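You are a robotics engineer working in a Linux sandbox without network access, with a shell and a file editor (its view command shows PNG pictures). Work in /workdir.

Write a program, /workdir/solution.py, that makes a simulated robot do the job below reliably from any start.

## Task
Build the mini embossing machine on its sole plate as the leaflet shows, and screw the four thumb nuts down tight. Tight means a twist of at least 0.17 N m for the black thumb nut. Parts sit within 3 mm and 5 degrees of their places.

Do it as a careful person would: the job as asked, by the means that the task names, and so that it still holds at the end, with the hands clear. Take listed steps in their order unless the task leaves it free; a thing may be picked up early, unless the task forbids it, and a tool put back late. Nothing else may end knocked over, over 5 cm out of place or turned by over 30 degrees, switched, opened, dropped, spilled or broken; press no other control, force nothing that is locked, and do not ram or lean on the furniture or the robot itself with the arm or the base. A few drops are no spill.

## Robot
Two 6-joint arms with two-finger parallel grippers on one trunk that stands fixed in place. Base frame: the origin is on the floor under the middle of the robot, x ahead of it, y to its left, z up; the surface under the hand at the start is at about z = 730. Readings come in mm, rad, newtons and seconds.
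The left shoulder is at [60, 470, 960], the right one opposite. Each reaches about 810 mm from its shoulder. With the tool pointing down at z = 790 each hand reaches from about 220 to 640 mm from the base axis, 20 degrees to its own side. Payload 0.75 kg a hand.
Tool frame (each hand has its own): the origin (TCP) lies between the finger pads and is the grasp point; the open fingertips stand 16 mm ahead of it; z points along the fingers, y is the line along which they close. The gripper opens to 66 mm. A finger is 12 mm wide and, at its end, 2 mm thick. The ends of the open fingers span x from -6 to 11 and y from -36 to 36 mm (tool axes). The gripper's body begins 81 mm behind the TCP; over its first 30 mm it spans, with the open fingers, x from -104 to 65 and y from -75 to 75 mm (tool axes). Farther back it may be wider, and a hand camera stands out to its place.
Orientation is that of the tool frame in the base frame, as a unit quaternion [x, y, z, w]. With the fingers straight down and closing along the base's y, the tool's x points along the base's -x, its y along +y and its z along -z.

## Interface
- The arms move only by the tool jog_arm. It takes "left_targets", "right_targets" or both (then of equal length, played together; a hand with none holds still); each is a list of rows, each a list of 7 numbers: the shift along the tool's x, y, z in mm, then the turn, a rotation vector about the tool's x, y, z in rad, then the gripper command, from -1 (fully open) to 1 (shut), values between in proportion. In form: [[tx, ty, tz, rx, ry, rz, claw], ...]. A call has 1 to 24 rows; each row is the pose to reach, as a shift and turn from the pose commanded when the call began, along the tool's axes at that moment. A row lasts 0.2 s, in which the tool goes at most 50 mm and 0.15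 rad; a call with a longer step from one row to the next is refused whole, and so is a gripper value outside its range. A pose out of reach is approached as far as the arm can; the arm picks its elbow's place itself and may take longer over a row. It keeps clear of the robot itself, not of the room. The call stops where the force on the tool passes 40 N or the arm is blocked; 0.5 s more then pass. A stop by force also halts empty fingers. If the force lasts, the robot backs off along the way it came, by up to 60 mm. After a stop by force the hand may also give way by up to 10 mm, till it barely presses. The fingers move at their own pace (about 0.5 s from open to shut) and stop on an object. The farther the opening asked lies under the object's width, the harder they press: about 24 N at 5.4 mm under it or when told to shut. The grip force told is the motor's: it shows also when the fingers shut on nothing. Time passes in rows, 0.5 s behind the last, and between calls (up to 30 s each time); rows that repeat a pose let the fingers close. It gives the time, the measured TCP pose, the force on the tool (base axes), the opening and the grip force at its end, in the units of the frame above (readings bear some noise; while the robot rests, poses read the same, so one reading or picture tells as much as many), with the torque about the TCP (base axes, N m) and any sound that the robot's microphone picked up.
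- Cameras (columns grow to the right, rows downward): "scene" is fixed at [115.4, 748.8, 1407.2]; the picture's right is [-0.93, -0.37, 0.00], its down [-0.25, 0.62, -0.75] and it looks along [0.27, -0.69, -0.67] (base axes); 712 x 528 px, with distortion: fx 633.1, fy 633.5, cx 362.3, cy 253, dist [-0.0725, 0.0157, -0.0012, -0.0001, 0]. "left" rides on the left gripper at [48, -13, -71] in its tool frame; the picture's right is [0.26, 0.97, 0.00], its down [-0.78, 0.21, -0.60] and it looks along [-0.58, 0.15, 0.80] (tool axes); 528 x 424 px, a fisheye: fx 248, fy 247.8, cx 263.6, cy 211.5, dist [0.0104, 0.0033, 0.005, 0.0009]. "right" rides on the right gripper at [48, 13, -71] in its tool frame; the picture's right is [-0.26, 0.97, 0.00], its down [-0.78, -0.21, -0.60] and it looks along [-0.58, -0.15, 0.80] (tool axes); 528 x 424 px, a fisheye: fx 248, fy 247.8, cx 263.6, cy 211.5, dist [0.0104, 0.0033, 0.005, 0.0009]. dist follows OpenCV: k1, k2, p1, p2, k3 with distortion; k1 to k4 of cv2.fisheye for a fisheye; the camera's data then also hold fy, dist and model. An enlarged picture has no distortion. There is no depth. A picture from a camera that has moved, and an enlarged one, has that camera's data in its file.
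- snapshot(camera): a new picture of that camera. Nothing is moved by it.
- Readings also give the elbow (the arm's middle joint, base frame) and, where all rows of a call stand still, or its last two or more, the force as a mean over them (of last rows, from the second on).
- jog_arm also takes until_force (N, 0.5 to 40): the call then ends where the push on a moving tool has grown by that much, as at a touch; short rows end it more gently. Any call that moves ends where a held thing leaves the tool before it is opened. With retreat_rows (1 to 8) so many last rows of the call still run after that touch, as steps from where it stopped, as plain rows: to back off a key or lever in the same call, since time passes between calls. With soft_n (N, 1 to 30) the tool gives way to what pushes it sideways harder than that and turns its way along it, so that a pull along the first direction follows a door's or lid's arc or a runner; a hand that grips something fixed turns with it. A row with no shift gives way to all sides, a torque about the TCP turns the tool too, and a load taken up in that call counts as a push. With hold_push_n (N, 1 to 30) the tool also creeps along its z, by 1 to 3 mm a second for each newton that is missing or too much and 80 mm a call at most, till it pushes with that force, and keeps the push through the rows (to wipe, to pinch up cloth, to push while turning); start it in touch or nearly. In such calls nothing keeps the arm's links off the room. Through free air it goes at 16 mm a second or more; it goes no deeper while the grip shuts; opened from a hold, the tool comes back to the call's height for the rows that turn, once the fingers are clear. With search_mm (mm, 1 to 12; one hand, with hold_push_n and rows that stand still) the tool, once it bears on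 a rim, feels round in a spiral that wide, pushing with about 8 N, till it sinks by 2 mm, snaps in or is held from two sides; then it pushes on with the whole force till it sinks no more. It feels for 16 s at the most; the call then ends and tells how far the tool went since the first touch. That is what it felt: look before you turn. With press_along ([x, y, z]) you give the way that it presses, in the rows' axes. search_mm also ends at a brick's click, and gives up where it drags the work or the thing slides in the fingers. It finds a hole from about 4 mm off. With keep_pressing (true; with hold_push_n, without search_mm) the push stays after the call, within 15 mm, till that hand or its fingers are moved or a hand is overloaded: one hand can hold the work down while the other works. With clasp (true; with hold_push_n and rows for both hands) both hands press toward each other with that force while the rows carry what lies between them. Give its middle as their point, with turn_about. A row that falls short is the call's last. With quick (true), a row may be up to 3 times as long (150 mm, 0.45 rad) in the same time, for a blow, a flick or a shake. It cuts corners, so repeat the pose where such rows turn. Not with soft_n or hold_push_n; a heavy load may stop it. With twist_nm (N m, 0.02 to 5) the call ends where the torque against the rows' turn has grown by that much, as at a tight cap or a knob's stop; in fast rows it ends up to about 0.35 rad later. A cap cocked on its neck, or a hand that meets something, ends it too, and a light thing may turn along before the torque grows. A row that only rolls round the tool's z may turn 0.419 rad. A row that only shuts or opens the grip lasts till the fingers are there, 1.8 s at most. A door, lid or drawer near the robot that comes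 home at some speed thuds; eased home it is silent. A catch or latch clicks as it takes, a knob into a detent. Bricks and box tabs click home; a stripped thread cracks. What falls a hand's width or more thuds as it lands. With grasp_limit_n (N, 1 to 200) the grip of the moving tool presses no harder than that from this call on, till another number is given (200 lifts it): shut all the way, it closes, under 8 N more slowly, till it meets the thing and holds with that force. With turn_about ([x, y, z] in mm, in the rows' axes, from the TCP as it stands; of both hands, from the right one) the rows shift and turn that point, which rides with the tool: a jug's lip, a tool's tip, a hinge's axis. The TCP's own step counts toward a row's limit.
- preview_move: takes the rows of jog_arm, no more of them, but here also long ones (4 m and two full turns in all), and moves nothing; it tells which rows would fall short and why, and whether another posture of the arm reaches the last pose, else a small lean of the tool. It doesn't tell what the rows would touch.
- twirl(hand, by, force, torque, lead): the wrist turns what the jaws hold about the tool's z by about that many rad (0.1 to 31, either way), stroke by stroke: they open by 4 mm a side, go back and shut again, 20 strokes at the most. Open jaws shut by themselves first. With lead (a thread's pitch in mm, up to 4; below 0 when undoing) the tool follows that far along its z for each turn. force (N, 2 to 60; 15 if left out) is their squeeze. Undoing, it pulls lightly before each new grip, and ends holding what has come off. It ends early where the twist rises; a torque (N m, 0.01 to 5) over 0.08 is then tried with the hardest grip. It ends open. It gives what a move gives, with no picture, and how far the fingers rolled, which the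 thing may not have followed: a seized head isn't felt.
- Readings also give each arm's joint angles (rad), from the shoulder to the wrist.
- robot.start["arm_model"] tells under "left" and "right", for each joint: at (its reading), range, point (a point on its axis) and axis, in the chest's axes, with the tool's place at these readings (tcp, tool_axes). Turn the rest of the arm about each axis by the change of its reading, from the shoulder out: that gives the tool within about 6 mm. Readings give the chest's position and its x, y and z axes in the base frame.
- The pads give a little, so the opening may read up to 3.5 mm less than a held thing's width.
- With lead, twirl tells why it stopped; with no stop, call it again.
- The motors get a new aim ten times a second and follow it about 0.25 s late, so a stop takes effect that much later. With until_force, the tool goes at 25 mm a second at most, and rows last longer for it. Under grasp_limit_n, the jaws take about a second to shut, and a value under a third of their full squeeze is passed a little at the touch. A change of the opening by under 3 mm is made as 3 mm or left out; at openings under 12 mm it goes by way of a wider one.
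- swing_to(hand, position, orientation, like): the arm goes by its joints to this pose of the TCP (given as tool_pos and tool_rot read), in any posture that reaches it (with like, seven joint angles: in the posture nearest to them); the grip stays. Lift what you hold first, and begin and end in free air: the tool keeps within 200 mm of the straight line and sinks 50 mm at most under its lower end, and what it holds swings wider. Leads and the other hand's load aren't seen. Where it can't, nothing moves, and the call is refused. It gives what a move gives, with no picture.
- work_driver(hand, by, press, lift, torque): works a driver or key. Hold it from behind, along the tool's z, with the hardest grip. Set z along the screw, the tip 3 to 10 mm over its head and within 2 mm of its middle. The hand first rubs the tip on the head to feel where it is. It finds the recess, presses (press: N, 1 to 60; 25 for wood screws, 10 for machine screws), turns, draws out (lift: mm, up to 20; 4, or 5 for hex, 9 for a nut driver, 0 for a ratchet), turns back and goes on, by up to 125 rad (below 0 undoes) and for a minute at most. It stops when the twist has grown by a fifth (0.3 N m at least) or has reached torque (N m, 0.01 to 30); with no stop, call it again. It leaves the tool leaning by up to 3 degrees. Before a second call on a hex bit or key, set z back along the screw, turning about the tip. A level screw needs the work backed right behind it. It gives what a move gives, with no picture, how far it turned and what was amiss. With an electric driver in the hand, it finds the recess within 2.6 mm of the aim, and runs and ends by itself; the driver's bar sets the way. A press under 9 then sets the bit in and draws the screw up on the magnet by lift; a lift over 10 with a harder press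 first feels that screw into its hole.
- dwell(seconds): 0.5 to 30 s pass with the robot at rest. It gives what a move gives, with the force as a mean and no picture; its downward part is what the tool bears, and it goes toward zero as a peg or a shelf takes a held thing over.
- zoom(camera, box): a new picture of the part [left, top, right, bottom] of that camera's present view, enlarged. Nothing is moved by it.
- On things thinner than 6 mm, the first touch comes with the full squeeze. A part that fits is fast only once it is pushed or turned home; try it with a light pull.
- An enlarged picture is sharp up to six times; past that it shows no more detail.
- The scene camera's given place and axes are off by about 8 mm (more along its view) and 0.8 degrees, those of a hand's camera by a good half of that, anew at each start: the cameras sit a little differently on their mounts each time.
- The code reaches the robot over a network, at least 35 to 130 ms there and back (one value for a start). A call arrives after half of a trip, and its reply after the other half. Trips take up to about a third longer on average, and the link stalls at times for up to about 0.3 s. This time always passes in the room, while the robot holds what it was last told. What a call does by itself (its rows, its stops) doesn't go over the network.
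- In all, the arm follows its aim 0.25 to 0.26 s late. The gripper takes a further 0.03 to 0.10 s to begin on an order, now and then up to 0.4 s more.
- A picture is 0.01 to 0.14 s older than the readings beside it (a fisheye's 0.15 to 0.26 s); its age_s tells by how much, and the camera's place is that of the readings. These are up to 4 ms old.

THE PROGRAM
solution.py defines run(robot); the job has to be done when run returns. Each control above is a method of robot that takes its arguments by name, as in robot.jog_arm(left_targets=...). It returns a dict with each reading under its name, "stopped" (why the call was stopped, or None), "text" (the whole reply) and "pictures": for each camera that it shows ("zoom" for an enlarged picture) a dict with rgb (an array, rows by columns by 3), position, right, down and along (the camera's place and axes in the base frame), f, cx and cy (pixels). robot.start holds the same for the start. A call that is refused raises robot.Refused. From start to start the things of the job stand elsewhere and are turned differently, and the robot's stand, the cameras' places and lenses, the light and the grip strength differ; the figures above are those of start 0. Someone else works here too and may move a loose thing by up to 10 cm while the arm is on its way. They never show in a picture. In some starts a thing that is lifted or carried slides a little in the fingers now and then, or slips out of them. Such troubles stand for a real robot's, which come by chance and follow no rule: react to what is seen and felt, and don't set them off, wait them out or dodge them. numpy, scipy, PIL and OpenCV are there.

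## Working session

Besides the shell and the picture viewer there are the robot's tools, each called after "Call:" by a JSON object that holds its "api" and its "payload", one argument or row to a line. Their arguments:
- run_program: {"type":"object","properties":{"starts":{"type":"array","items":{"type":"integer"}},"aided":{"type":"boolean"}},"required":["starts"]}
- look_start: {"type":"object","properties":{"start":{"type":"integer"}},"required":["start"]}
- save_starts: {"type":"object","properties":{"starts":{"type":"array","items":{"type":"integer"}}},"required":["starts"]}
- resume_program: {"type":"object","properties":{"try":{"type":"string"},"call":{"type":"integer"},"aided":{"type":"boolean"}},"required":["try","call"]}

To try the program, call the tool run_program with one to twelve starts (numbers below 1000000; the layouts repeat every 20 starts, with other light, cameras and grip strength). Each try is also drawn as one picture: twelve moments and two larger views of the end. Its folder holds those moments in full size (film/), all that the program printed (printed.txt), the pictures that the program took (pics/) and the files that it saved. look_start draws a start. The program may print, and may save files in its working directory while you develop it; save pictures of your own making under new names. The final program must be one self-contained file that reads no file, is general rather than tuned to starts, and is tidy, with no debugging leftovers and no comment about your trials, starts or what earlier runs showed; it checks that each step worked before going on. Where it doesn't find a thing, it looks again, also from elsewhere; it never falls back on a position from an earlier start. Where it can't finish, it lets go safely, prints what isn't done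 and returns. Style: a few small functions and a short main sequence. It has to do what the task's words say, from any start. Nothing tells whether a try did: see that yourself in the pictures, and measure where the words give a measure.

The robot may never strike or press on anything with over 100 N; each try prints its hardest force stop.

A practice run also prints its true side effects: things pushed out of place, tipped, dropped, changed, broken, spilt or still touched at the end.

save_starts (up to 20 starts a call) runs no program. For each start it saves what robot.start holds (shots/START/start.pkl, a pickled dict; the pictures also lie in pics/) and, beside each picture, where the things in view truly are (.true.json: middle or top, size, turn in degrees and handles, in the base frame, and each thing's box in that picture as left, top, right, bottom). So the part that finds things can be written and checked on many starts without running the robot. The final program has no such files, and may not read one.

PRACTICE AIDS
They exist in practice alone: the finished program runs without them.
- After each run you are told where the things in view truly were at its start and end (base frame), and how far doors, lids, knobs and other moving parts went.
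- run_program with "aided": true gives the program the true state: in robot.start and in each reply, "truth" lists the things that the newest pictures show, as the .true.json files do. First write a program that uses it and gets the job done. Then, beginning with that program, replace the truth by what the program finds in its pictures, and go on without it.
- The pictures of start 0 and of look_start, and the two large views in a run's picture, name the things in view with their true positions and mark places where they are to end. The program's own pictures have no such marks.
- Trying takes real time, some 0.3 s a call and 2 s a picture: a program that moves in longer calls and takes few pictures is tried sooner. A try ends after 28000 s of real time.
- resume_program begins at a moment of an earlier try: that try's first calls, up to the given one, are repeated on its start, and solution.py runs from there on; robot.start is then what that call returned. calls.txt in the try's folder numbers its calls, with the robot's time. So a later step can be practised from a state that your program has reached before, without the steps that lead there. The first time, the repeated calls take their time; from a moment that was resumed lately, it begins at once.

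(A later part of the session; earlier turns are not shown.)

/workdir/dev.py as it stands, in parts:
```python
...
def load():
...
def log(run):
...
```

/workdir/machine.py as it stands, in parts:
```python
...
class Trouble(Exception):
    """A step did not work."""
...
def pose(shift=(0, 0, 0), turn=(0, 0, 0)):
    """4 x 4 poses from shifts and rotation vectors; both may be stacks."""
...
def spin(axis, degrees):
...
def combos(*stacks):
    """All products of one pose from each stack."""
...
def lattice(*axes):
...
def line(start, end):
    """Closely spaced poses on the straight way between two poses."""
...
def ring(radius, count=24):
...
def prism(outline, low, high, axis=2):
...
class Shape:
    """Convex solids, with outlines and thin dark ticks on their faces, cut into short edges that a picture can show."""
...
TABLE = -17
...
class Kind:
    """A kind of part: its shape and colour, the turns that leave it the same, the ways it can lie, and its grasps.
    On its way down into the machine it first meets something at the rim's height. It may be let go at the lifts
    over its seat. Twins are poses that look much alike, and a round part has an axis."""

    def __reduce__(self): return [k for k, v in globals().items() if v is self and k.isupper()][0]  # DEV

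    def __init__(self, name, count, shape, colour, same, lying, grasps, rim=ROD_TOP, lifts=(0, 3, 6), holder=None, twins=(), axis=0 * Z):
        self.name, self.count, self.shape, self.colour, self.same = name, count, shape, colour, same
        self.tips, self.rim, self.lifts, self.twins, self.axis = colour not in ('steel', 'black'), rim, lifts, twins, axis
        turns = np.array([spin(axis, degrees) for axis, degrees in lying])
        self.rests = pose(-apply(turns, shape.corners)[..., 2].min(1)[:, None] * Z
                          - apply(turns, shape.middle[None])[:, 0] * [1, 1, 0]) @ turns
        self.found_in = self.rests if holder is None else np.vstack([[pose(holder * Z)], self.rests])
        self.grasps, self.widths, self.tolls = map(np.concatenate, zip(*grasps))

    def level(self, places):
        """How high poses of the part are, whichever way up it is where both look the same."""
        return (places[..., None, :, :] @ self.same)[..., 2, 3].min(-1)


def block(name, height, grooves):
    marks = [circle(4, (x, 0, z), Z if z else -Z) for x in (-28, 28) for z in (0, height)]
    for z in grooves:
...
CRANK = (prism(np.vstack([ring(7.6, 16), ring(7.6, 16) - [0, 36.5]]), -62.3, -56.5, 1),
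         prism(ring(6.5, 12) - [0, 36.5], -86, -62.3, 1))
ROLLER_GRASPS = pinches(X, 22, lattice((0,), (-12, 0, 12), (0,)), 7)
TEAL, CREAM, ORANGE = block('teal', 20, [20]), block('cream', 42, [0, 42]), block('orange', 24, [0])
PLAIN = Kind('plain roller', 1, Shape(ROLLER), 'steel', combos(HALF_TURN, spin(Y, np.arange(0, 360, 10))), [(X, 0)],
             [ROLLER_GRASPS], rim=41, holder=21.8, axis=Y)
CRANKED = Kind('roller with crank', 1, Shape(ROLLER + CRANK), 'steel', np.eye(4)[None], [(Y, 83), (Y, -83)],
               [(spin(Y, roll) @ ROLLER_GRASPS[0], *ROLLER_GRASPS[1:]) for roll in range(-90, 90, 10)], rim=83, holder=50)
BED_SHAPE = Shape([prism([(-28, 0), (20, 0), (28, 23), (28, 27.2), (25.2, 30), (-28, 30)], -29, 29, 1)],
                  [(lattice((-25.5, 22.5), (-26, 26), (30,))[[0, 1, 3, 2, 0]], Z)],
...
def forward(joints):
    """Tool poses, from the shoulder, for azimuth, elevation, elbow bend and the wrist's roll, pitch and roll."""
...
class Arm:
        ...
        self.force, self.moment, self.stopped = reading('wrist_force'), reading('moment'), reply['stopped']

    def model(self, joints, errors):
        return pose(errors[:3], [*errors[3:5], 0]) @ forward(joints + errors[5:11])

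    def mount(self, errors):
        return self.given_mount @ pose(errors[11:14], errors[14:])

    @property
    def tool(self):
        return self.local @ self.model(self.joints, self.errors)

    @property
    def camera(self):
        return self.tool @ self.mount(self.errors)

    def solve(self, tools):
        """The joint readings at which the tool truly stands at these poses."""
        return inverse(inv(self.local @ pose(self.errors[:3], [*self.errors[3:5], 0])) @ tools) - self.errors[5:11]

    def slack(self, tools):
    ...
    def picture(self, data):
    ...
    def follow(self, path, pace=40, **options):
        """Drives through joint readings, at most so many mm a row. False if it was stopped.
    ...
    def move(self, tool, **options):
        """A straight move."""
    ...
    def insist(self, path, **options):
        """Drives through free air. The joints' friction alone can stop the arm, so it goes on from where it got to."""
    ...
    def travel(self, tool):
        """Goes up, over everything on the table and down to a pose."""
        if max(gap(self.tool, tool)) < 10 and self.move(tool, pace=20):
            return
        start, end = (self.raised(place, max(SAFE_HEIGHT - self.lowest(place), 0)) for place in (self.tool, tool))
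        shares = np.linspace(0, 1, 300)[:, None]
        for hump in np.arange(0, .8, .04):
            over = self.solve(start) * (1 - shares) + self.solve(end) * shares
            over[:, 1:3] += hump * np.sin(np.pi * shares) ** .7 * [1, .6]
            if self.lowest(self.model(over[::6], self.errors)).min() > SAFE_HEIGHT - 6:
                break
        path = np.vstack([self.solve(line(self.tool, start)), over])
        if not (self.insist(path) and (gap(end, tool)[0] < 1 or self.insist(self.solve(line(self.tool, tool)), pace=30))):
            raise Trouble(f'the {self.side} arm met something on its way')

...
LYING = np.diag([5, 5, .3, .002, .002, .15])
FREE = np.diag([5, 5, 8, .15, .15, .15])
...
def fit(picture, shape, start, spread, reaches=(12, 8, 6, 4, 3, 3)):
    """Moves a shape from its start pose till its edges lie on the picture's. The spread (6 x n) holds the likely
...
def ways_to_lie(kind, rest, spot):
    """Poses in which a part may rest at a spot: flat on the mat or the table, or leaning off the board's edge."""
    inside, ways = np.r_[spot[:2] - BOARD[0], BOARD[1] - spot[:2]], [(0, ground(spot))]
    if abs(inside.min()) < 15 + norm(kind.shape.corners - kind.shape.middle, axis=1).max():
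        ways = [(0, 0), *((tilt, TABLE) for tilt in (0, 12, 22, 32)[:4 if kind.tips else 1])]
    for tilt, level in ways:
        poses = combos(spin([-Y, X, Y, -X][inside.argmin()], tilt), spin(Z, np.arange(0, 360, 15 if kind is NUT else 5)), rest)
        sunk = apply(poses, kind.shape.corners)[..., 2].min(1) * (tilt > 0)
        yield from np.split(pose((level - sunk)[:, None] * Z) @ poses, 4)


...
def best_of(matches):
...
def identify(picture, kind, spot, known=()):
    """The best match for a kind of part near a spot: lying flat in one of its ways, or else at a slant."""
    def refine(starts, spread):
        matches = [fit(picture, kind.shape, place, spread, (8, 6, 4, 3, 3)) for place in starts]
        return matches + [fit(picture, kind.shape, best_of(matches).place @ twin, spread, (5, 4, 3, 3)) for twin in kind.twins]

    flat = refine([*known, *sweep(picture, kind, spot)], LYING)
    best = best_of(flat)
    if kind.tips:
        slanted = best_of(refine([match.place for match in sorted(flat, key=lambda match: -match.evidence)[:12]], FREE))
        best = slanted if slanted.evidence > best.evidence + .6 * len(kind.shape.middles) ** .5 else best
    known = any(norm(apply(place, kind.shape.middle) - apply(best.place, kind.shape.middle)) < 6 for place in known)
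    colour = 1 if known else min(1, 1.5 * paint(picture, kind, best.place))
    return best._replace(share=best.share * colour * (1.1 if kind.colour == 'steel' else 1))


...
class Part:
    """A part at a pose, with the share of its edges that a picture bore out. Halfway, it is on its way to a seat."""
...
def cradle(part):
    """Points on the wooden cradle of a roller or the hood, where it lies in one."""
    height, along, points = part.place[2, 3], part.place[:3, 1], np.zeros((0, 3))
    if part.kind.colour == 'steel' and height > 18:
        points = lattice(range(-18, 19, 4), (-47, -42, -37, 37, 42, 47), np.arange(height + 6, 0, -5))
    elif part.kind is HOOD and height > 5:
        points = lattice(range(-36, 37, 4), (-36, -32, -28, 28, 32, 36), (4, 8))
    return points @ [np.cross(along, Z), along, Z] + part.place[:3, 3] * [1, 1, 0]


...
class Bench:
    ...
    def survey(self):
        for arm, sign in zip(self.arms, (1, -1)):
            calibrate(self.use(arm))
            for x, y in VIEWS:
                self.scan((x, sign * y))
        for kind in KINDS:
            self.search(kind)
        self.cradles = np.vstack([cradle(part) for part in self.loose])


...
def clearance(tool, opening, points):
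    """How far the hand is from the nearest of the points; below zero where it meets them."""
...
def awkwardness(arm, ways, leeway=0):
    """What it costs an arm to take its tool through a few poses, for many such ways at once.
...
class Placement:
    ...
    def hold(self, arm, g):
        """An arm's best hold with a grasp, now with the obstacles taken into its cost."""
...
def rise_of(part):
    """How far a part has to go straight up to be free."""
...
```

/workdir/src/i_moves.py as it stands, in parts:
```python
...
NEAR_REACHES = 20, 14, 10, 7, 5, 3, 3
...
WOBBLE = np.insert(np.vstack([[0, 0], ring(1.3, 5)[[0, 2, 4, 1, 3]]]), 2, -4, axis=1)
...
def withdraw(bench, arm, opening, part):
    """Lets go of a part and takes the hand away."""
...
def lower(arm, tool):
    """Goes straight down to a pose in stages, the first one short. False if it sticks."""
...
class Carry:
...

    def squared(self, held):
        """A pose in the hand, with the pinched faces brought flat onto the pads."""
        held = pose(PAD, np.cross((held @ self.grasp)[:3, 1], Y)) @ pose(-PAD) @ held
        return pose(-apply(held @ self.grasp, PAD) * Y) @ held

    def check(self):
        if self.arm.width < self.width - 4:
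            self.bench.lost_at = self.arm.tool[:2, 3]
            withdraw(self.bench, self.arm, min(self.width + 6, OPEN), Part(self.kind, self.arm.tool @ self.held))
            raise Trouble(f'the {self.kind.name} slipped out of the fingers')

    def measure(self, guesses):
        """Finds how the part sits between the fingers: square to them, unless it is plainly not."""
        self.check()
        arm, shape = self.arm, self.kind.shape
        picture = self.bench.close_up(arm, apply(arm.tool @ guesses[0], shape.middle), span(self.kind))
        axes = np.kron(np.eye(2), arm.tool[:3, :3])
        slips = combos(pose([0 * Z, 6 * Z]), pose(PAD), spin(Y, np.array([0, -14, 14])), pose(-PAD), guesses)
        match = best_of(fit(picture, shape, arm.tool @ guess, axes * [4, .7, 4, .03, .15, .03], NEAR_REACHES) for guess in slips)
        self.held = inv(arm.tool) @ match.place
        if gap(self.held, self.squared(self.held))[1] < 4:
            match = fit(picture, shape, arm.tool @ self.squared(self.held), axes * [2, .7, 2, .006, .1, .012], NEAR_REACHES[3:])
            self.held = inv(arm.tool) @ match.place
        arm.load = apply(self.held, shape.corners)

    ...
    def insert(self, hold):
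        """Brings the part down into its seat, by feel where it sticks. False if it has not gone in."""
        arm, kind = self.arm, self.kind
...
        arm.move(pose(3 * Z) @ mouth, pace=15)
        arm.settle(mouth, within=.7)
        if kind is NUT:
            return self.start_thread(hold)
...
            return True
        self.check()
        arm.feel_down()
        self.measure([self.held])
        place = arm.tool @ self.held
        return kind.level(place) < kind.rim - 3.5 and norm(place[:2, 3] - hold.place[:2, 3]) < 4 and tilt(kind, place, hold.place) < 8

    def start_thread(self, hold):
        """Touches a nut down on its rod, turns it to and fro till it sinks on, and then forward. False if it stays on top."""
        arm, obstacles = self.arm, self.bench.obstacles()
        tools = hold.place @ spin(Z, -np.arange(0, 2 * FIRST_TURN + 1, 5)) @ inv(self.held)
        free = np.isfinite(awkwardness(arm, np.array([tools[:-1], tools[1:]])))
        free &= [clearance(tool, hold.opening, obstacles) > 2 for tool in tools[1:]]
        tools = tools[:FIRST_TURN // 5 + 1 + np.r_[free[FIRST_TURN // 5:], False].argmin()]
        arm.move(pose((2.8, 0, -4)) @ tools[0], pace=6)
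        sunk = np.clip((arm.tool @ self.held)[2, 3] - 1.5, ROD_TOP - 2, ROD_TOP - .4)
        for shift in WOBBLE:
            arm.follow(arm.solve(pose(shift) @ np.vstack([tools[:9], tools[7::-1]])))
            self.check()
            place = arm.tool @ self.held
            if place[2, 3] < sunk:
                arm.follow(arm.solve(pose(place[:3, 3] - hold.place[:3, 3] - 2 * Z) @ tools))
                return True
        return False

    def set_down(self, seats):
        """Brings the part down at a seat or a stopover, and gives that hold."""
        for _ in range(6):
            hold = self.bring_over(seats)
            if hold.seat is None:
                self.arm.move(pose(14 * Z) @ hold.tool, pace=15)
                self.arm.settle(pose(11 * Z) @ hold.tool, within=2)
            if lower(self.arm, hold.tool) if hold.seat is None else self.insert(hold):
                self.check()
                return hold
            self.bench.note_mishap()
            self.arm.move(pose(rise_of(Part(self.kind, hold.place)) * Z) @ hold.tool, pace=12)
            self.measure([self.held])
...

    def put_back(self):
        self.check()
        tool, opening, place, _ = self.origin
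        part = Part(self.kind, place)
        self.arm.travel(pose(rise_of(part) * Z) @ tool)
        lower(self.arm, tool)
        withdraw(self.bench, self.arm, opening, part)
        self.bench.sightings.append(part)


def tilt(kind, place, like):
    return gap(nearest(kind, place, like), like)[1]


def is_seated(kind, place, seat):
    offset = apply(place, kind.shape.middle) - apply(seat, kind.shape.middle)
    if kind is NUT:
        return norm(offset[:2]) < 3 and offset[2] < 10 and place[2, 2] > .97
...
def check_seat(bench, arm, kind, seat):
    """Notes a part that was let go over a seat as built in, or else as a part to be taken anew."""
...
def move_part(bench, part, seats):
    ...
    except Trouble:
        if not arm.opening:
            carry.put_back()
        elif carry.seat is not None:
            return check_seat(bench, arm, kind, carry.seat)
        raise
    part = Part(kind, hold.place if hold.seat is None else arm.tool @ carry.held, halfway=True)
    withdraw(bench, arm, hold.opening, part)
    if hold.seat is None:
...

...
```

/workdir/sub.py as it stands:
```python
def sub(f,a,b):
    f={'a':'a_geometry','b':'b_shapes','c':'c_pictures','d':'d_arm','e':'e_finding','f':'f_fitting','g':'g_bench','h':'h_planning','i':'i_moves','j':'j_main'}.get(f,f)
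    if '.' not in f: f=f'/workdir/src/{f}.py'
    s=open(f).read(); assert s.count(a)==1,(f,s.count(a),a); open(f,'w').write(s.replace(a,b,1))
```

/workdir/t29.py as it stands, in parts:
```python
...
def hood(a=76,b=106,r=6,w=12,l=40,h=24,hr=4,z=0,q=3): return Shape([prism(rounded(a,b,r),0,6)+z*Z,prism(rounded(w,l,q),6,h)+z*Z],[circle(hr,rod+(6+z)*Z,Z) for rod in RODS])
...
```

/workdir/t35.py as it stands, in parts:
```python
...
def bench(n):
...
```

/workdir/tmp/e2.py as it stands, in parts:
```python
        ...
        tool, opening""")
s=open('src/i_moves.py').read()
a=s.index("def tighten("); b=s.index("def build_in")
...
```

View /workdir/tmp/m.png

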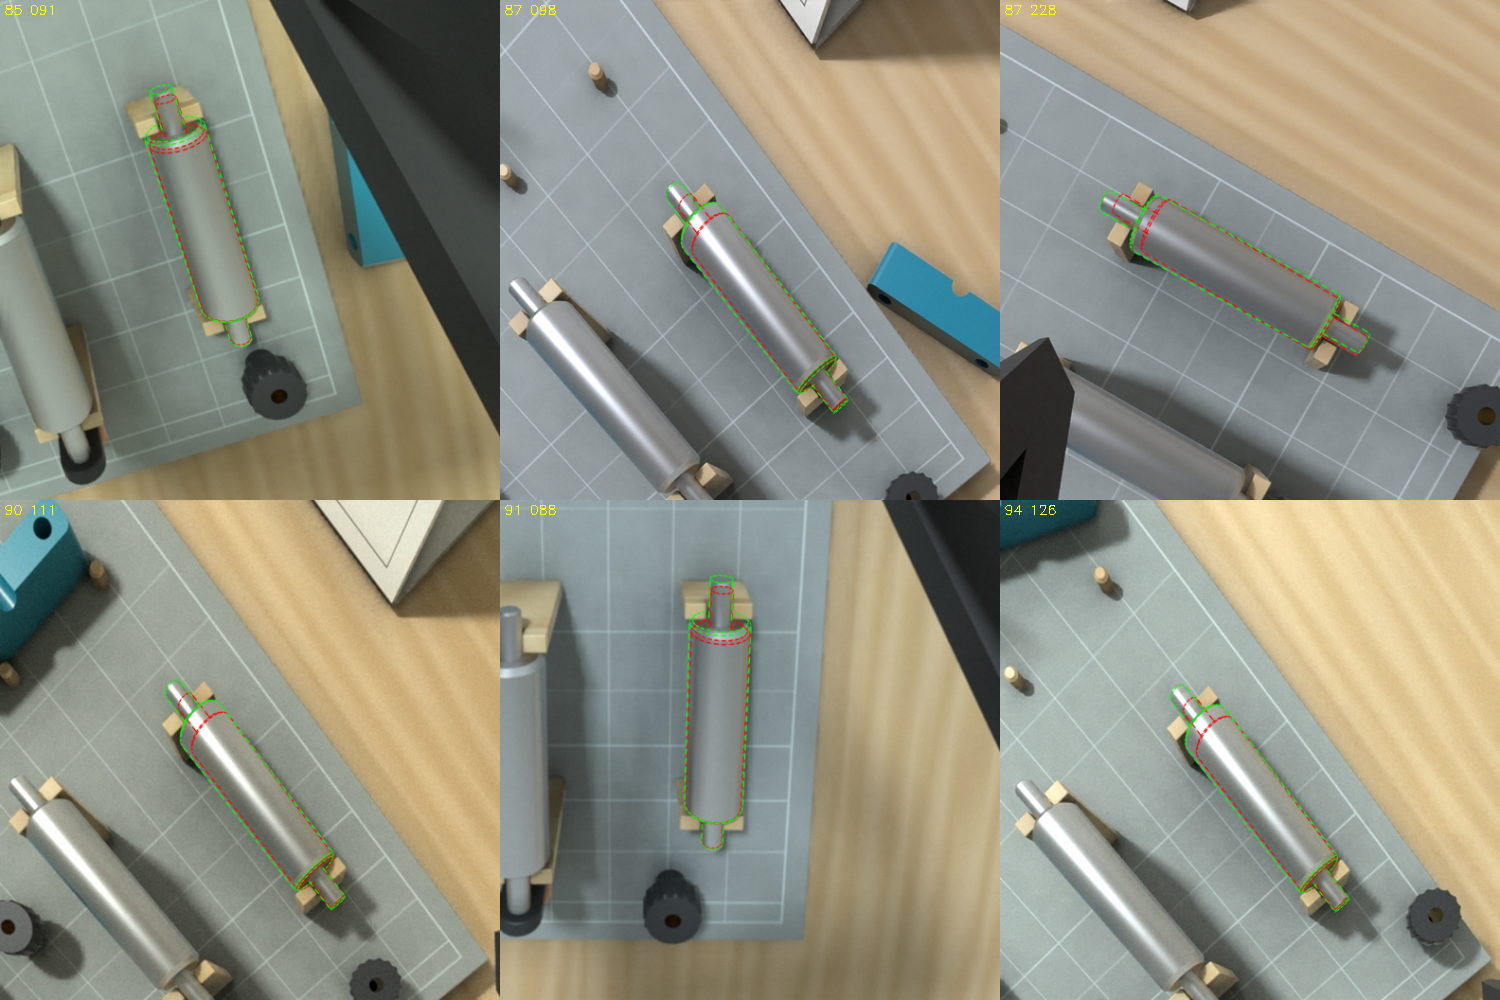

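```bash
cd /workdir; cp -r src tmp/src_v028; cat > tmp/e4.py <<'EOF'
from sub import sub
# rollers
sub('f',"""        ways = [(0, 0), *((tilt, TABLE) for tilt in (0, 12, 22, 32)[:4 if kind.tips else 1])]
""","""        ways = [(0, 0), *((tilt, TABLE) for tilt in (0, 12, 22, 32)[int(inside.min() > 12):4 if kind.tips else 1])]
""")
sub('f',"""        return matches + [fit(picture, kind.shape, best_of(matches).place @ twin, spread, (5, 4, 3, 3)) for twin in kind.twins]
""","""        leading = sorted(matches, key=lambda match: -match.evidence)[:1 if kind.tips else 8]
        return matches + [fit(picture, kind.shape, match.place @ twin, spread, (5, 4, 3, 3)) for match in leading for twin in kind.twins]
""")
sub('b',"""TEAL, CREAM, ORANGE =""","""NUDGES = combos(pose(np.outer((-2, 0, 2), Y)), spin(Z, np.array([-2, 0, 2])))
TEAL, CREAM, ORANGE =""")
sub('b',"rim=41, holder=21.8, axis=Y)","rim=41, holder=21.8, twins=NUDGES, axis=Y)")
sub('b',"for roll in range(-90, 90, 10)], rim=83, holder=50)","for roll in range(-90, 90, 10)],\n               rim=83, holder=50, twins=NUDGES)")
EOF
python3 tmp/e4.py; cat > t42.py <<'EOF'
import dev,sys,glob,time; m=dev.load()
from machine import *
import numpy as np,cv2
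for run in [r.split('/')[-1] for p in sys.argv[1:] for r in sorted(glob.glob('runs/'+p))]:
    out=[]
    for e in dev.log(run)['pics']:
        if e['tag'] not in('scan','') or 'place' not in e or e['kind']!=[PLAIN] or norm(e['place'][:2,3]-(91,-250))>30: continue
        p=dev.picture(m,e); t=time.time()
        r=identify(p,PLAIN,e['place'][:3,3])
        out.append(f"z{e['place'][2,3]:.0f} {e['share']*1.1:.2f}>z{r.place[2,3]:.0f} {r.share:.2f} ({time.time()-t:.1f}s)")
    print(run,*out,sep=' | ')
EOF
export OPENBLAS_NUM_THREADS=1; timeout 570 python3 t42.py '028*' '027*' '025*'| tail -40
```

```text
028_start80 | z22 0.74>z22 0.74 (0.5s) | z22 0.81>z22 0.81 (0.5s)
028_start82 | z22 0.79>z22 0.79 (0.4s)
028_start84 | z22 0.71>z11 0.77 (0.5s) | z22 0.72>z22 0.74 (0.5s)
028_start85 | z11 0.72>z22 0.81 (0.5s) | z22 0.76>z22 0.78 (0.5s)
028_start87 | z22 0.67>z22 0.74 (0.5s) | z5 0.74>z11 0.77 (0.5s) | z11 0.67>z22 0.69 (0.4s) | z22 0.89>z21 0.89 (0.4s)
028_start90 | z22 0.62>z22 0.75 (0.5s) | z5 0.75>z22 0.74 (0.5s) | z22 0.95>z22 0.95 (0.4s)
028_start91 | z11 0.73>z22 0.73 (0.5s) | z22 0.71>z22 0.70 (0.5s)
028_start94 | z5 0.76>z11 0.77 (0.5s) | z22 0.94>z22 0.94 (0.4s)
028_start96 | z22 0.74>z22 0.74 (0.5s)
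028_start98 | z22 0.68>z11 0.70 (0.5s) | z22 0.80>z22 0.81 (0.5s)
027_start63 | z22 0.68>z22 0.68 (0.4s) | z22 0.75>z22 0.78 (0.5s)
027_start66 | z22 0.59>z11 0.72 (0.5s) | z22 0.75>z22 0.74 (0.5s)
027_start68 | z22 0.92>z22 0.93 (0.4s)
027_start69 | z22 0.81>z22 0.81 (0.5s)
027_start72 | z22 0.70>z11 0.69 (0.5s) | z22 0.79>z22 0.79 (0.5s)
027_start73 | z22 0.83>z22 0.83 (0.5s)
027_start77 | z11 0.76>z22 0.69 (0.5s)
027_start79 | z5 0.79>z22 0.79 (0.5s) | z22 0.89>z22 0.90 (0.4s)
025_start41 | z22 0.80>z22 0.80 (0.5s)
025_start42 | z22 0.84>z22 0.85 (0.4s)
025_start44 | z22 0.68>z22 0.76 (0.5s) | z5 0.76>z11 0.78 (0.5s) | z22 0.89>z22 0.90 (0.4s)
025_start45 | z22 0.78>z22 0.78 (0.4s)
025_start47 | z5 0.70>z11 0.73 (0.5s) | z22 0.86>z22 0.87 (0.5s)
025_start51 | z22 0.66>z22 0.65 (0.5s) | z22 0.72>z22 0.73 (0.5s)
025_start55 | z22 0.65>z22 0.67 (0.5s) | z22 0.76>z22 0.77 (0.5s)
025_start58 | z11 0.74>z11 0.74 (0.5s) | z22 0.79>z22 0.79 (0.5s)
```

```bash
cd /workdir; cat > t43.py <<'EOF'
import dev,sys,glob,time; m=dev.load()
from machine import *
import numpy as np,cv2
P=[]
for run in [r.split('/')[-1] for p in ('028*','027*') for r in sorted(glob.glob('runs/'+p))]:
    for e in dev.log(run)['pics']:
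        if e['tag'] in('scan','','confirm') and 'place' in e and e['kind']==[PLAIN] and norm(e['place'][:2,3]-(91,-250))<30:
            p=dev.picture(m,e); P.append((p,fit(p,PLAIN.shape,pose((91,-250,22)),LYING).place))
print(len(P))
def shape(R,L,c,r,S,d,rc): return Shape([np.vstack([prism(ring(R),-L+c,L-c,1),prism(ring(R-rc),-L,L,1)]),np.vstack([prism(ring(r,12),-S+d,S-d,1),prism(ring(r-d,12),-S,S,1)]) if d>.05 else prism(ring(r,12),-S,S,1)])
def score(v):
    sh=shape(*v); r=[fit(p,sh,T,LYING,(5,4,3,3)) for p,T in P]; return np.mean([x.evidence for x in r]),np.mean([x.share for x in r])
v=np.array([11,38,1,4.1,53.8,0,1.]); best=score(v); print(v,best)
for step in (.5,.25):
  for it in range(2):
    for k in range(7):
        for sg in (-1,1):
            for _ in range(4):
                w=v.copy(); w[k]+=sg*step
                if w.min()<0 or w[2]<.2 or w[6]<.2: break
                s=score(w)
                if s[0]>best[0]+.05: v,best=w,s
                else: break
    print(v,best,flush=True)
sh=shape(*v)
print(np.array([fit(p,sh,T,FREE,(5,4,3,3)).place[2,3] for p,T in P]).round())
print(np.array([fit(p,PLAIN.shape,T,FREE,(5,4,3,3)).place[2,3] for p,T in P]).round())
EOF
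export OPENBLAS_NUM_THREADS=1; timeout 570 python3 t43.py
```

```text
53
[11.  38.   1.   4.1 53.8  0.   1. ] (np.float64(108.58382542565771), np.float64(0.7534109655454195))
[11.  38.   0.5  4.1 53.3  0.   1. ] (np.float64(109.9925229303159), np.float64(0.7768852333261292))
[11.  38.   0.5  4.1 53.3  0.   1. ] (np.float64(109.9925229303159), np.float64(0.7768852333261292))
[10.75 38.    0.5   4.1  53.3   0.    1.  ] (np.float64(117.86797040227717), np.float64(0.8044490458862705))
[10.75 38.    0.5   4.1  53.3   0.    1.  ] (np.float64(117.86797040227717), np.float64(0.8044490458862705))
[21. 20. 23. 21. 23. 19. 20. 23. 23. 18. 23. 20. 18. 22. 22. 21. 22. 19. 23. 22. 21. 19. 24. 21. 18. 23. 23. 18. 22. 23. 20. 22. 20. 20. 22. 21. 20. 22. 23. 23. 20. 22. 19. 20. 23. 23. 23. 21. 23.
 22. 18. 23. 23.]
[16. 18. 21. 19. 21. 15. 17. 21. 18. 16. 21. 18. 17. 21. 19. 20. 18. 18. 20. 20. 17. 17. 21. 20. 16. 21. 22. 16. 21. 19. 16. 21. 16. 19. 21. 17. 18. 21. 21. 21. 19. 21. 15. 18. 21. 18. 20. 17. 22.
 21. 17. 21. 20.]
```

```bash
cd /workdir; cat > t44.py <<'EOF'
import dev,sys,glob,time; m=dev.load()
from machine import *
import numpy as np,cv2
def roll(R,L,c,r,S,rc): return (np.vstack([prism(ring(R),-L+c,L-c,1),prism(ring(R-rc),-L,L,1)]),prism(ring(r,12),-S,S,1))
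for kind,extra in((CRANKED,CRANK),(PLAIN,())):
  for tags in (('scan','','confirm'),('held',),('inspect',)):
    P=[]
    for run in [r.split('/')[-1] for p in ('028*','027*') for r in sorted(glob.glob('runs/'+p))]:
        for e in dev.log(run)['pics']:
            if e['tag'] in tags and 'place' in e and e['kind']==[kind] and e['share']>.62 and (tags[0]!='scan' or e['place'][2,3]>18): P.append((dev.picture(m,e),e['place']))
    for v in ((11,38,1,4.1,53.8,1),(10.75,38,.5,4.1,53.3,1),(10.75,38,1,4.1,53.3,1),(10.75,38,.5,4,53.5,.6)):
        sh=Shape(roll(*v)+extra); r=[fit(p,sh,T,FREE/3,(5,4,3,3)) for p,T in P]
        print(kind.name,tags[0],len(P),v,round(np.mean([x.evidence for x in r]),1),round(np.mean([x.share for x in r]),3),'z',np.median([x.place[2,3] for x in r]).round(1))
EOF
export OPENBLAS_NUM_THREADS=1; timeout 570 python3 t44.py
```

```text
roller with crank scan 34 (11, 38, 1, 4.1, 53.8, 1) 203.6 0.858 z 48.9
roller with crank scan 34 (10.75, 38, 0.5, 4.1, 53.3, 1) 190.4 0.843 z 50.7
roller with crank scan 34 (10.75, 38, 1, 4.1, 53.3, 1) 191.7 0.833 z 50.4
roller with crank scan 34 (10.75, 38, 0.5, 4, 53.5, 0.6) 193.9 0.847 z 50.3
roller with crank held 37 (11, 38, 1, 4.1, 53.8, 1) 131.6 0.739 z 95.6
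roller with crank held 37 (10.75, 38, 0.5, 4.1, 53.3, 1) 121.1 0.722 z 96.8
roller with crank held 37 (10.75, 38, 1, 4.1, 53.3, 1) 120.6 0.708 z 96.7
roller with crank held 37 (10.75, 38, 0.5, 4, 53.5, 0.6) 122.4 0.723 z 96.6
roller with crank inspect 16 (11, 38, 1, 4.1, 53.8, 1) 140.8 0.759 z 73.1
roller with crank inspect 16 (10.75, 38, 0.5, 4.1, 53.3, 1) 140.1 0.767 z 74.8
roller with crank inspect 16 (10.75, 38, 1, 4.1, 53.3, 1) 138.8 0.755 z 74.3
roller with crank inspect 16 (10.75, 38, 0.5, 4, 53.5, 0.6) 137.3 0.758 z 74.4
plain roller scan 40 (11, 38, 1, 4.1, 53.8, 1) 119.7 0.796 z 20.8
plain roller scan 40 (10.75, 38, 0.5, 4.1, 53.3, 1) 123.3 0.826 z 22.1
plain roller scan 40 (10.75, 38, 1, 4.1, 53.3, 1) 120.1 0.798 z 22.1
plain roller scan 40 (10.75, 38, 0.5, 4, 53.5, 0.6) 122.3 0.818 z 21.7
plain roller held 40 (11, 38, 1, 4.1, 53.8, 1) 97.8 0.758 z 97.2
plain roller held 40 (10.75, 38, 0.5, 4.1, 53.3, 1) 89.7 0.745 z 98.2
plain roller held 40 (10.75, 38, 1, 4.1, 53.3, 1) 90.6 0.726 z 98.1
plain roller held 40 (10.75, 38, 0.5, 4, 53.5, 0.6) 91.6 0.74 z 98.1
plain roller inspect 18 (11, 38, 1, 4.1, 53.8, 1) 124.5 0.812 z 29.6
plain roller inspect 18 (10.75, 38, 0.5, 4.1, 53.3, 1) 117.6 0.803 z 30.6
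plain roller inspect 18 (10.75, 38, 1, 4.1, 53.3, 1) 117.6 0.789 z 30.6
plain roller inspect 18 (10.75, 38, 0.5, 4, 53.5, 0.6) 115.8 0.792 z 30.2
```

```bash
cd /workdir; cat > tmp/e5.py <<'EOF'
from sub import sub
sub('b',"""over its seat. Twins are poses that look much alike, and a round part has an axis.""","""over its seat. It may lie in a holder of that height. Twins are poses that look much alike, and a round part has an axis.""")
sub('b',"lifts=(0, 3, 6), holder=None, twins=(), axis=0 * Z):","lifts=(0, 3, 6), holder=0, twins=(), axis=0 * Z):")
sub('b',"        self.found_in = self.rests if holder is None else np.vstack([[pose(holder * Z)], self.rests])\n",
"        self.holder, self.found_in = holder, np.vstack([[pose(holder * Z)], self.rests]) if holder else self.rests\n")
sub('b',"""        return (places[..., None, :, :] @ self.same)[..., 2, 3].min(-1)
""","""        return (places[..., None, :, :] @ self.same)[..., 2, 3].min(-1)

    def in_holder(self, place):
        return self.holder > 0 and abs(place[2, 3] - self.holder) < 3
""")
sub('f',"    best = best_of(flat)\n","    best = max(flat, key=lambda match: match.evidence + 20 * kind.in_holder(match.place))\n")
sub('g',"""    height, along, points = part.place[2, 3], part.place[:3, 1], np.zeros((0, 3))
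    if part.kind.colour == 'steel' and height > 18:
        points = lattice(range(-18, 19, 4), (-47, -42, -37, 37, 42, 47), np.arange(height + 6, 0, -5))
    elif part.kind is HOOD and height > 5:
        points = lattice(range(-36, 37, 4), (-36, -32, -28, 28, 32, 36), (4, 8))
""","""    along, points = part.place[:3, 1], lattice(range(-36, 37, 4), (-36, -32, -28, 28, 32, 36), (4, 8))
    if part.kind is not HOOD:
        points = lattice(range(-18, 19, 4), (-47, -42, -37, 37, 42, 47), np.arange(part.kind.holder + 6, 0, -5))
""")
sub('g',"""roller or the hood, where it lies in one.\"\"\"""","""roller or the hood.\"\"\"""")
sub('g',"self.cradles = np.vstack([cradle(part) for part in self.loose])","self.cradles = np.vstack([self.cradles, *(cradle(part) for part in self.loose if part.kind.in_holder(part.place))])")
# wide in-hand search
sub('i',"""        slips = combos(pose([0 * Z, 6 * Z]), pose(PAD), spin(Y, np.array([0, -14, 14])), pose(-PAD), guesses)
        match = best_of(fit(picture, shape, arm.tool @ guess, axes * [4, .7, 4, .03, .15, .03], NEAR_REACHES) for guess in slips)
        self.held = inv(arm.tool) @ match.place
""","""
        def slid(slides, swivels):
            starts = combos(arm.tool, pose(lattice(slides, (0,), (0, 6)) + PAD), spin(Y, np.array(swivels)), pose(-PAD), guesses)
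            return best_of(fit(picture, shape, start, axes * [4, .7, 4, .03, .15, .03], NEAR_REACHES) for start in starts)
        match = slid((0,), (0, -14, 14))
        if match.share < .8 and (other := slid(range(-16, 17, 8), range(-45, 46, 15))).evidence > match.evidence + 15:
            match = other
        self.held = inv(arm.tool) @ match.place
""")
# nut
sub('i',"""        arm.move(pose((2.8, 0, -4)) @ tools[0], pace=6)
""","""        arm.move(pose((-4, 0, 4)) @ tools[0])
        arm.move(pose((-4, 0, -4)) @ tools[0], pace=6)
""")
s=open('src/i_moves.py').read()
a=s.index("    def start_thread"); b=s.index("    def set_down")
s=s[:a]+'''    def start_thread(self, hold):
        """Feels for the rod's top with the nut's rim, turns the nut to and fro over the rod till it sinks on, and then forward.
        False if it neither sinks nor withstands a light pull."""
        arm, obstacles = self.arm, self.bench.obstacles()
        tools = hold.place @ spin(Z, -np.arange(0, 2 * FIRST_TURN + 1, 5)) @ inv(self.held)
        free = np.isfinite(awkwardness(arm, np.array([tools[:-1], tools[1:]])))
        free &= [clearance(tool, hold.opening, obstacles) > 2 for tool in tools[1:]]
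        tools = tools[:FIRST_TURN // 5 + 1 + np.r_[free[FIRST_TURN // 5:], False].argmin()]
        arm.follow(arm.solve(pose([(-3.5, 0, 5), (-3.5, 0, -4)]) @ tools[0]), pace=6)
        sunk = np.clip(self.place[2, 3] - 1.5, ROD_TOP - 2, ROD_TOP - .4)
        for shift in WOBBLE:
            arm.follow(arm.solve(pose(shift) @ np.vstack([tools[:9], tools[7::-1]])))
            self.check()
            if self.place[2, 3] < sunk:
                break
        else:
            arm.move(pose(12 * Z) @ arm.tool, pace=6)
            if self.place[2, 3] > ROD_TOP + 3:
                return False
        arm.follow(arm.solve(pose([*self.place[:2, 3] - hold.place[:2, 3], -4]) @ tools))
        return True

'''+s[b:]
s=s.replace('''    def squared(self, held):''','''    @property
    def place(self):
        return self.arm.tool @ self.held

    def squared(self, held):''')
s=s.replace("Part(self.kind, self.arm.tool @ self.held))","Part(self.kind, self.place))")
s=s.replace('''        place = arm.tool @ self.held
        return kind.level(place) < kind.rim - 3.5 and norm(place[:2, 3] - hold.place[:2, 3]) < 4 and tilt(kind, place, hold.place) < 8
''','''        place = self.place
        arm.move(pose(Z) @ arm.tool)
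        return kind.level(place) < kind.rim - 3.5 and norm(place[:2, 3] - hold.place[:2, 3]) < 4 and tilt(kind, place, hold.place) < 8
''')
a=s.index("    def put_back"); b=s.index("def tilt(")
s=s[:a]+'''    def put_back(self):
        """Takes the part back to where it lay, or else lets go of it where it is. False then."""
        tool, opening, place, _ = self.origin
        part = Part(self.kind, place)
        try:
            self.arm.travel(pose(rise_of(part) * Z) @ tool)
            self.check()
        except Trouble:
            self.let_go()
            return False
        lower(self.arm, tool)
        withdraw(self.bench, self.arm, opening, part)
        self.bench.sightings.append(part)
        return True


'''+s[b:]
a=s.index("    def check(self)"); b=s.index("    def measure(")
s=s[:a]+'''    def let_go(self):
        if not self.arm.opening:
            self.bench.lost_at = self.arm.tool[:2, 3]
            withdraw(self.bench, self.arm, min(self.width + 6, OPEN), Part(self.kind, self.place))

    def check(self):
        if self.arm.width < self.width - 4:
            self.let_go()
            raise Trouble(f'the {self.kind.name} slipped out of the fingers')

'''+s[b:]
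s=s.replace('''        if not arm.opening:
            carry.put_back()
        elif carry.seat is not None:
            return check_seat(bench, arm, kind, carry.seat)
        raise
    part = Part(kind, hold.place if hold.seat is None else arm.tool @ carry.held, halfway=True)
''','''        if not arm.opening and carry.put_back() or carry.seat is None:
            raise
        return check_seat(bench, arm, kind, carry.seat)
    part = Part(kind, hold.place if hold.seat is None else carry.place, halfway=True)
''')
open('src/i_moves.py','w').write(s)
sub('d',"""        path = np.vstack([self.solve(line(self.tool, start)), over])
""","""        if len(self.load) and gap(self.tool, start)[0] > 4:
            self.insist(self.solve(line(self.tool, start)))
            if start[2, 3] - self.tool[2, 3] > 10:
                raise Trouble(f'what the {self.side} hand holds does not come up')
        path = np.vstack([self.solve(line(self.tool, start)), over])
""")
EOF
python3 tmp/e5.py; export OPENBLAS_NUM_THREADS=1; timeout 570 python3 t42.py '028*' '027*' '025*'| grep -c '>z11'; sed -n 60,215p src/i_moves.py
```

```text
1
    """A part in a hand, from its picking up on."""

    def __init__(self, bench, part, seats):
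        self.bench, self.kind, self.seat = bench, part.kind, None
        plan = plan_pick(bench, part, seats)
        if plan is None:
            bench.forget(part)
            raise Trouble(f'no grasp takes the {part.kind.name} to its seat')
        self.arm, hold, self.grasp, self.width, self.direct = plan
        bench.attempt = self.arm, hold.tool
        above, near = way_in(self.arm, hold, bench.obstacles())
        bench.use(self.arm).travel(above)
        seen = confirm(bench, self.arm, part)
        shift = seen.place @ inv(part.place)
        self.origin = Hold(shift @ hold.tool, hold.opening, shift @ hold.place, None)
        self.seize(seen, shift @ near)

    def seize(self, part, near):
        arm, (tool, opening, place, _) = self.arm, self.origin
        arm.opening, as_it_lay = opening, nearest(self.kind, part.place, place)
        if arm.move(pose(15 * Z) @ near, pace=20) and arm.settle(pose(15 * Z) @ near, within=1.2, tries=2) and arm.follow(
                arm.solve(np.vstack([line(arm.tool, near), line(near, tool)])), pace=7) and arm.settle(tool, within=1.2, tries=3):
            arm.grip(0)
        if arm.opening or not -3.5 < arm.width - self.width < 3.5 + .4 * gap(as_it_lay, place)[1]:
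            withdraw(self.bench, arm, opening, part)
            raise Trouble(f'the fingers missed the {self.kind.name}')
        guesses = [self.squared(inv(arm.tool) @ place), inv(arm.tool) @ as_it_lay]
        self.held, arm.load = guesses[0], apply(guesses[0], self.kind.shape.corners)
        arm.insist(arm.solve(line(arm.tool, arm.raised(tool, rise_of(part)))), pace=12)
        self.measure(guesses)

    @property
    def place(self):
        return self.arm.tool @ self.held

    def squared(self, held):
        """A pose in the hand, with the pinched faces brought flat onto the pads."""
        held = pose(PAD, np.cross((held @ self.grasp)[:3, 1], Y)) @ pose(-PAD) @ held
        return pose(-apply(held @ self.grasp, PAD) * Y) @ held

    def let_go(self):
        if not self.arm.opening:
            self.bench.lost_at = self.arm.tool[:2, 3]
            withdraw(self.bench, self.arm, min(self.width + 6, OPEN), Part(self.kind, self.place))

    def check(self):
        if self.arm.width < self.width - 4:
            self.let_go()
            raise Trouble(f'the {self.kind.name} slipped out of the fingers')

    def measure(self, guesses):
        """Finds how the part sits between the fingers: square to them, unless it is plainly not."""
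        self.check()
        arm, shape = self.arm, self.kind.shape
        picture = self.bench.close_up(arm, apply(arm.tool @ guesses[0], shape.middle), span(self.kind))
        axes = np.kron(np.eye(2), arm.tool[:3, :3])

        def slid(slides, swivels):
            starts = combos(arm.tool, pose(lattice(slides, (0,), (0, 6)) + PAD), spin(Y, np.array(swivels)), pose(-PAD), guesses)
            return best_of(fit(picture, shape, start, axes * [4, .7, 4, .03, .15, .03], NEAR_REACHES) for start in starts)
        match = slid((0,), (0, -14, 14))
        if match.share < .8 and (other := slid(range(-16, 17, 8), range(-45, 46, 15))).evidence > match.evidence + 15:
            match = other
        self.held = inv(arm.tool) @ match.place
        if gap(self.held, self.squared(self.held))[1] < 4:
            match = fit(picture, shape, arm.tool @ self.squared(self.held), axes * [2, .7, 2, .006, .1, .012], NEAR_REACHES[3:])
            self.held = inv(arm.tool) @ match.place
        arm.load = apply(self.held, shape.corners)

    def bring_over(self, seats):
        """Carries the part to over a seat or a stopover. Gives the hold in which to let go."""
        for _ in range(4):
            hold = plan_put(self.bench, self.arm, self.kind, self.held, seats, self.direct)
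            if hold is None:
                raise Trouble(f'the {self.kind.name} is not held in a way that gets it to its seat')
            planned, self.direct, self.bench.attempt = self.held, hold.seat is not None, (self.arm, hold.tool)
            self.arm.travel(pose(rise_of(Part(self.kind, hold.place)) * Z) @ hold.tool)
            self.check()
            self.seat = hold.seat
            self.arm.look()
            self.measure([planned])
            distance, angle = gap(planned, self.held)
            if distance < 2.5 and angle < 4:
                break
        return hold._replace(tool=hold.place @ inv(self.held))

    def insert(self, hold):
        """Brings the part down into its seat, by feel where it sticks. False if it has not gone in."""
        arm, kind = self.arm, self.kind
        mouth = pose((kind.rim + 4 - kind.level(hold.place)) * Z) @ hold.tool
        arm.move(pose(3 * Z) @ mouth, pace=15)
        arm.settle(mouth, within=.7)
        if kind is NUT:
            return self.start_thread(hold)
        if lower(arm, hold.tool) and kind.level(hold.place) < kind.rim - 5:
            return True
        self.check()
        arm.feel_down()
        self.measure([self.held])
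        place = self.place
        arm.move(pose(Z) @ arm.tool)
        return kind.level(place) < kind.rim - 3.5 and norm(place[:2, 3] - hold.place[:2, 3]) < 4 and tilt(kind, place, hold.place) < 8

    def start_thread(self, hold):
        """Feels for the rod's top with the nut's rim, turns the nut to and fro over the rod till it sinks on, and then forward.
        False if it neither sinks nor withstands a light pull."""
        arm, obstacles = self.arm, self.bench.obstacles()
        tools = hold.place @ spin(Z, -np.arange(0, 2 * FIRST_TURN + 1, 5)) @ inv(self.held)
        free = np.isfinite(awkwardness(arm, np.array([tools[:-1], tools[1:]])))
        free &= [clearance(tool, hold.opening, obstacles) > 2 for tool in tools[1:]]
        tools = tools[:FIRST_TURN // 5 + 1 + np.r_[free[FIRST_TURN // 5:], False].argmin()]
        arm.follow(arm.solve(pose([(-3.5, 0, 5), (-3.5, 0, -4)]) @ tools[0]), pace=6)
        sunk = np.clip(self.place[2, 3] - 1.5, ROD_TOP - 2, ROD_TOP - .4)
        for shift in WOBBLE:
            arm.follow(arm.solve(pose(shift) @ np.vstack([tools[:9], tools[7::-1]])))
            self.check()
            if self.place[2, 3] < sunk:
                break
        else:
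            arm.move(pose(12 * Z) @ arm.tool, pace=6)
            if self.place[2, 3] > ROD_TOP + 3:
                return False
        arm.follow(arm.solve(pose([*self.place[:2, 3] - hold.place[:2, 3], -4]) @ tools))
        return True

    def set_down(self, seats):
        """Brings the part down at a seat or a stopover, and gives that hold."""
        for _ in range(6):
            hold = self.bring_over(seats)
            if hold.seat is None:
                self.arm.move(pose(14 * Z) @ hold.tool, pace=15)
                self.arm.settle(pose(11 * Z) @ hold.tool, within=2)
            if lower(self.arm, hold.tool) if hold.seat is None else self.insert(hold):
                self.check()
                return hold
            self.bench.note_mishap()
            self.arm.move(pose(rise_of(Part(self.kind, hold.place)) * Z) @ hold.tool, pace=12)
            self.measure([self.held])
        raise Trouble(f'the {self.kind.name} does not go down')

    def put_back(self):
        """Takes the part back to where it lay, or else lets go of it where it is. False then."""
        tool, opening, place, _ = self.origin
        part = Part(self.kind, place)
        try:
            self.arm.travel(pose(rise_of(part) * Z) @ tool)
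            self.check()
        except Trouble:
            self.let_go()
            return False
        lower(self.arm, tool)
        withdraw(self.bench, self.arm, opening, part)
        self.bench.sightings.append(part)
        return True
```

```bash
cd /workdir; r(){ awk -F'[][ ]' -v a=$2 -v b=$3 '$2>=a && $2<=b' runs/$1/log.txt | cut -c1-150; echo; }; r 028_start96 780 806; r 028_start87 731 736
```

```text
[780 t=1233]    jog l 2 tip [ 27.5  45.9 127.6] lean 23 w 22.5 F [ 9.4 -8.4  1.5] M [-0.18 -0.13 -0.07] 
[781 t=1234]    jog l 2 tip [ 26.2  47.2 126.8] lean 23 w 22.5 F [-1.5  1.6 -4.2] M [-0.23 -0.25 -0.03] 
[782 t=1235]    jog l 3 tip [ 28.6  45.3 124.1] lean 23 w 22.5 F [-2.  -1.4  9.7] M [0.49 0.33 0.08] 
[783 t=1238]    jog l 11 tip [ 27.3  46.2 124.3] lean 23 w 22.4 F [-16.4  16.2   1.8] M [-0.24 -0.13 -0.05] 
[784 t=1241]    jog l 11 tip [ 28.   46.  124.4] lean 23 w 22.4 F [-17.6  16.9   2.8] M [-0.19 -0.05 -0.1 ] 
[785 t=1244]    jog l 11 tip [ 27.9  45.8 124.3] lean 23 w 22.4 F [-16.1  17.9   4.4] M [-0.23 -0.06 -0.05] 
[786 t=1246]    jog l 11 tip [ 28.7  45.2 124.2] lean 24 w 22.4 F [-9.8  9.9  6.2] M [-0.12 -0.08 -0.05] 
[787 t=1249]    jog l 11 tip [ 27.7  45.8 123.9] lean 23 w 22.4 F [-15.7  14.6   6.2] M [-0.21 -0.2  -0.07] 
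[788 t=1252]    jog l 11 tip [ 28.1  45.6 123.8] lean 23 w 22.4 F [-15.5  16.5   6.1] M [-0.21 -0.1  -0.09] 
[788 t=1252]  THREAD False [ 29.3  45.8 109.4]
[788 t=1252]  insert False [ 1.3  0.2  0.4 -0.1 -0.5 -0.1]
[789 t=1253]    jog l 3 tip [ 23.2  45.4 132.1] lean 22 w 22.4 F [-4.2  4.2 -5.1] M [-0.13 -0.21 -0.04] 
[790 t=1253]  held [-0.5  0.   0.1 -0.   0.9  0. ] share 0.83
[790 t=1253] PUT (array([ 28.,  46., 109.]), 'lean', 24, 'seat')
[791 t=1255]    jog l 3 tip [ 24.6  46.4 139.8] lean 23 w 22.4 F [-14.2  16.8  -0.7] M [-0.11 -0.03 -0.05] 
[792 t=1256]    jog l 2 tip [ 24.4  45.3 127. ] lean 23 w 22.4 F [ 21.5 -23.    0.6] M [0.18 0.2  0.06] 
[794 t=1256]  held [-0.   0.   0.   0.1 -0.  -0.1] share 0.84
[795 t=1257]    jog l 2 tip [ 26.1  46.9 125.1] lean 23 w 22.4 F [ 10.7 -11.8  -1.6] M [0.09 0.2  0.05] 
[796 t=1258]    jog l 2 tip [ 27.3  46.5 123.6] lean 24 w 22.4 F [ 20.1 -20.7  -0.9] M [0.11 0.26 0.08] 
[797 t=1259]    jog l 2 tip [ 26.6  46.8 125.6] lean 24 w 22.4 F [-2.1  1.2 -6.7] M [-0.12 -0.22 -0.04] 
[798 t=1260]    jog l 2 tip [ 28.2  44.  127.6] lean 24 w 22.4 F [ 16.7 -16.8  -1.4] M [0.2  0.23 0.04] 
[799 t=1261]    jog l 2 tip [ 27.3  45.7 127.6] lean 24 w 22.4 F [-2.2  2.2 -5.9] M [-0.21 -0.16 -0.06] 
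[800 t=1262]    jog l 3 tip [ 32.   45.5 124.7] lean 24 w 22.4 F [-18.2  16.5   3.7] M [0.17 0.28 0.08] 
[801 t=1265]    jog l 12 tip [ 29.8  46.1 124.4] lean 24 w 22.4 F [-17.9  19.6   2.9] M [-0.14 -0.11 -0.08] 
[802 t=1268]    jog l 11 tip [ 30.   45.  124.4] lean 24 w 22.4 F [-17.2  18.3   5.2] M [-0.19 -0.08 -0.06] 
[803 t=1271]    jog l 12 tip [ 27.4  46.1 121.6] lean 24 w 22.4 F [-1.4  3.   6.7] M [ 0.03  0.16 -0.08] 
[804 t=1274]    jog l 12 tip [ 28.   46.2 121.5] lean 24 w 22.4 F [-21.4  15.7   5.9] M [ 0.14 -0.32  0.08] 
[804 t=1274]  THREAD True [ 28.7  45.4 107.2]
[804 t=1274]  insert True [  0.7  -0.6  -1.8  -0.3  -0.4 -84.9]
[805 t=1276]    jog l 1 tip [ 28.   46.1 121.6] lean 24 w 29.4 F [-3.6  2.1 -0.6] M [ 0.02 -0.06  0.02] 
[806 t=1278]    jog l 5 tip [ 24.3  48.3 148.5] lean 24 w 29.4 F [-1.7  0.8 -7.8] M [-0.25 -0.17  0.07] 

[731 t=993]    jog r 12 tip [ 28.8 -44.2 132.5] lean 39 w 22.8 F [12.3 13.6  8.7] M [-0.1   0.26 -0.03] 
[732 t=996]    jog r 11 tip [ 28.2 -46.2 132.8] lean 39 w 22.8 F [3.5 6.3 5.2] M [ 0.34 -0.19  0.03] 
[732 t=996]  THREAD False [ 30.7 -43.3 117. ]
[732 t=996]  insert False [ 3.8  0.   8.  -0.3 -1.3  0.1]
[733 t=997]    jog r 2 tip [ 26.4 -50.9 133. ] lean 37 w 22.8 F [-3.5 -2.7 -4.3] M [ 0.3  -0.18  0.  ] 
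[734 t=997]  held [-0.5 -0.  -0.3 -0.   0.2  0. ] share 0.86
[734 t=997] PUT (array([ 28., -46., 109.]), 'lean', 38, 'seat')
[735 t=1000]    jog r 7 tip [ 28.5 -51.2 141.9] lean 37 w 22.8 F [-20.7 -11.9  -0.4] M [ 0.03 -0.33 -0.13] 
[736 t=1000]    jog r 2 tip [ 29.1 -50.7 132.8] lean 38 w 22.8 F [19.3 12.2  0.2] M [-0.24  0.24  0.16] 
```

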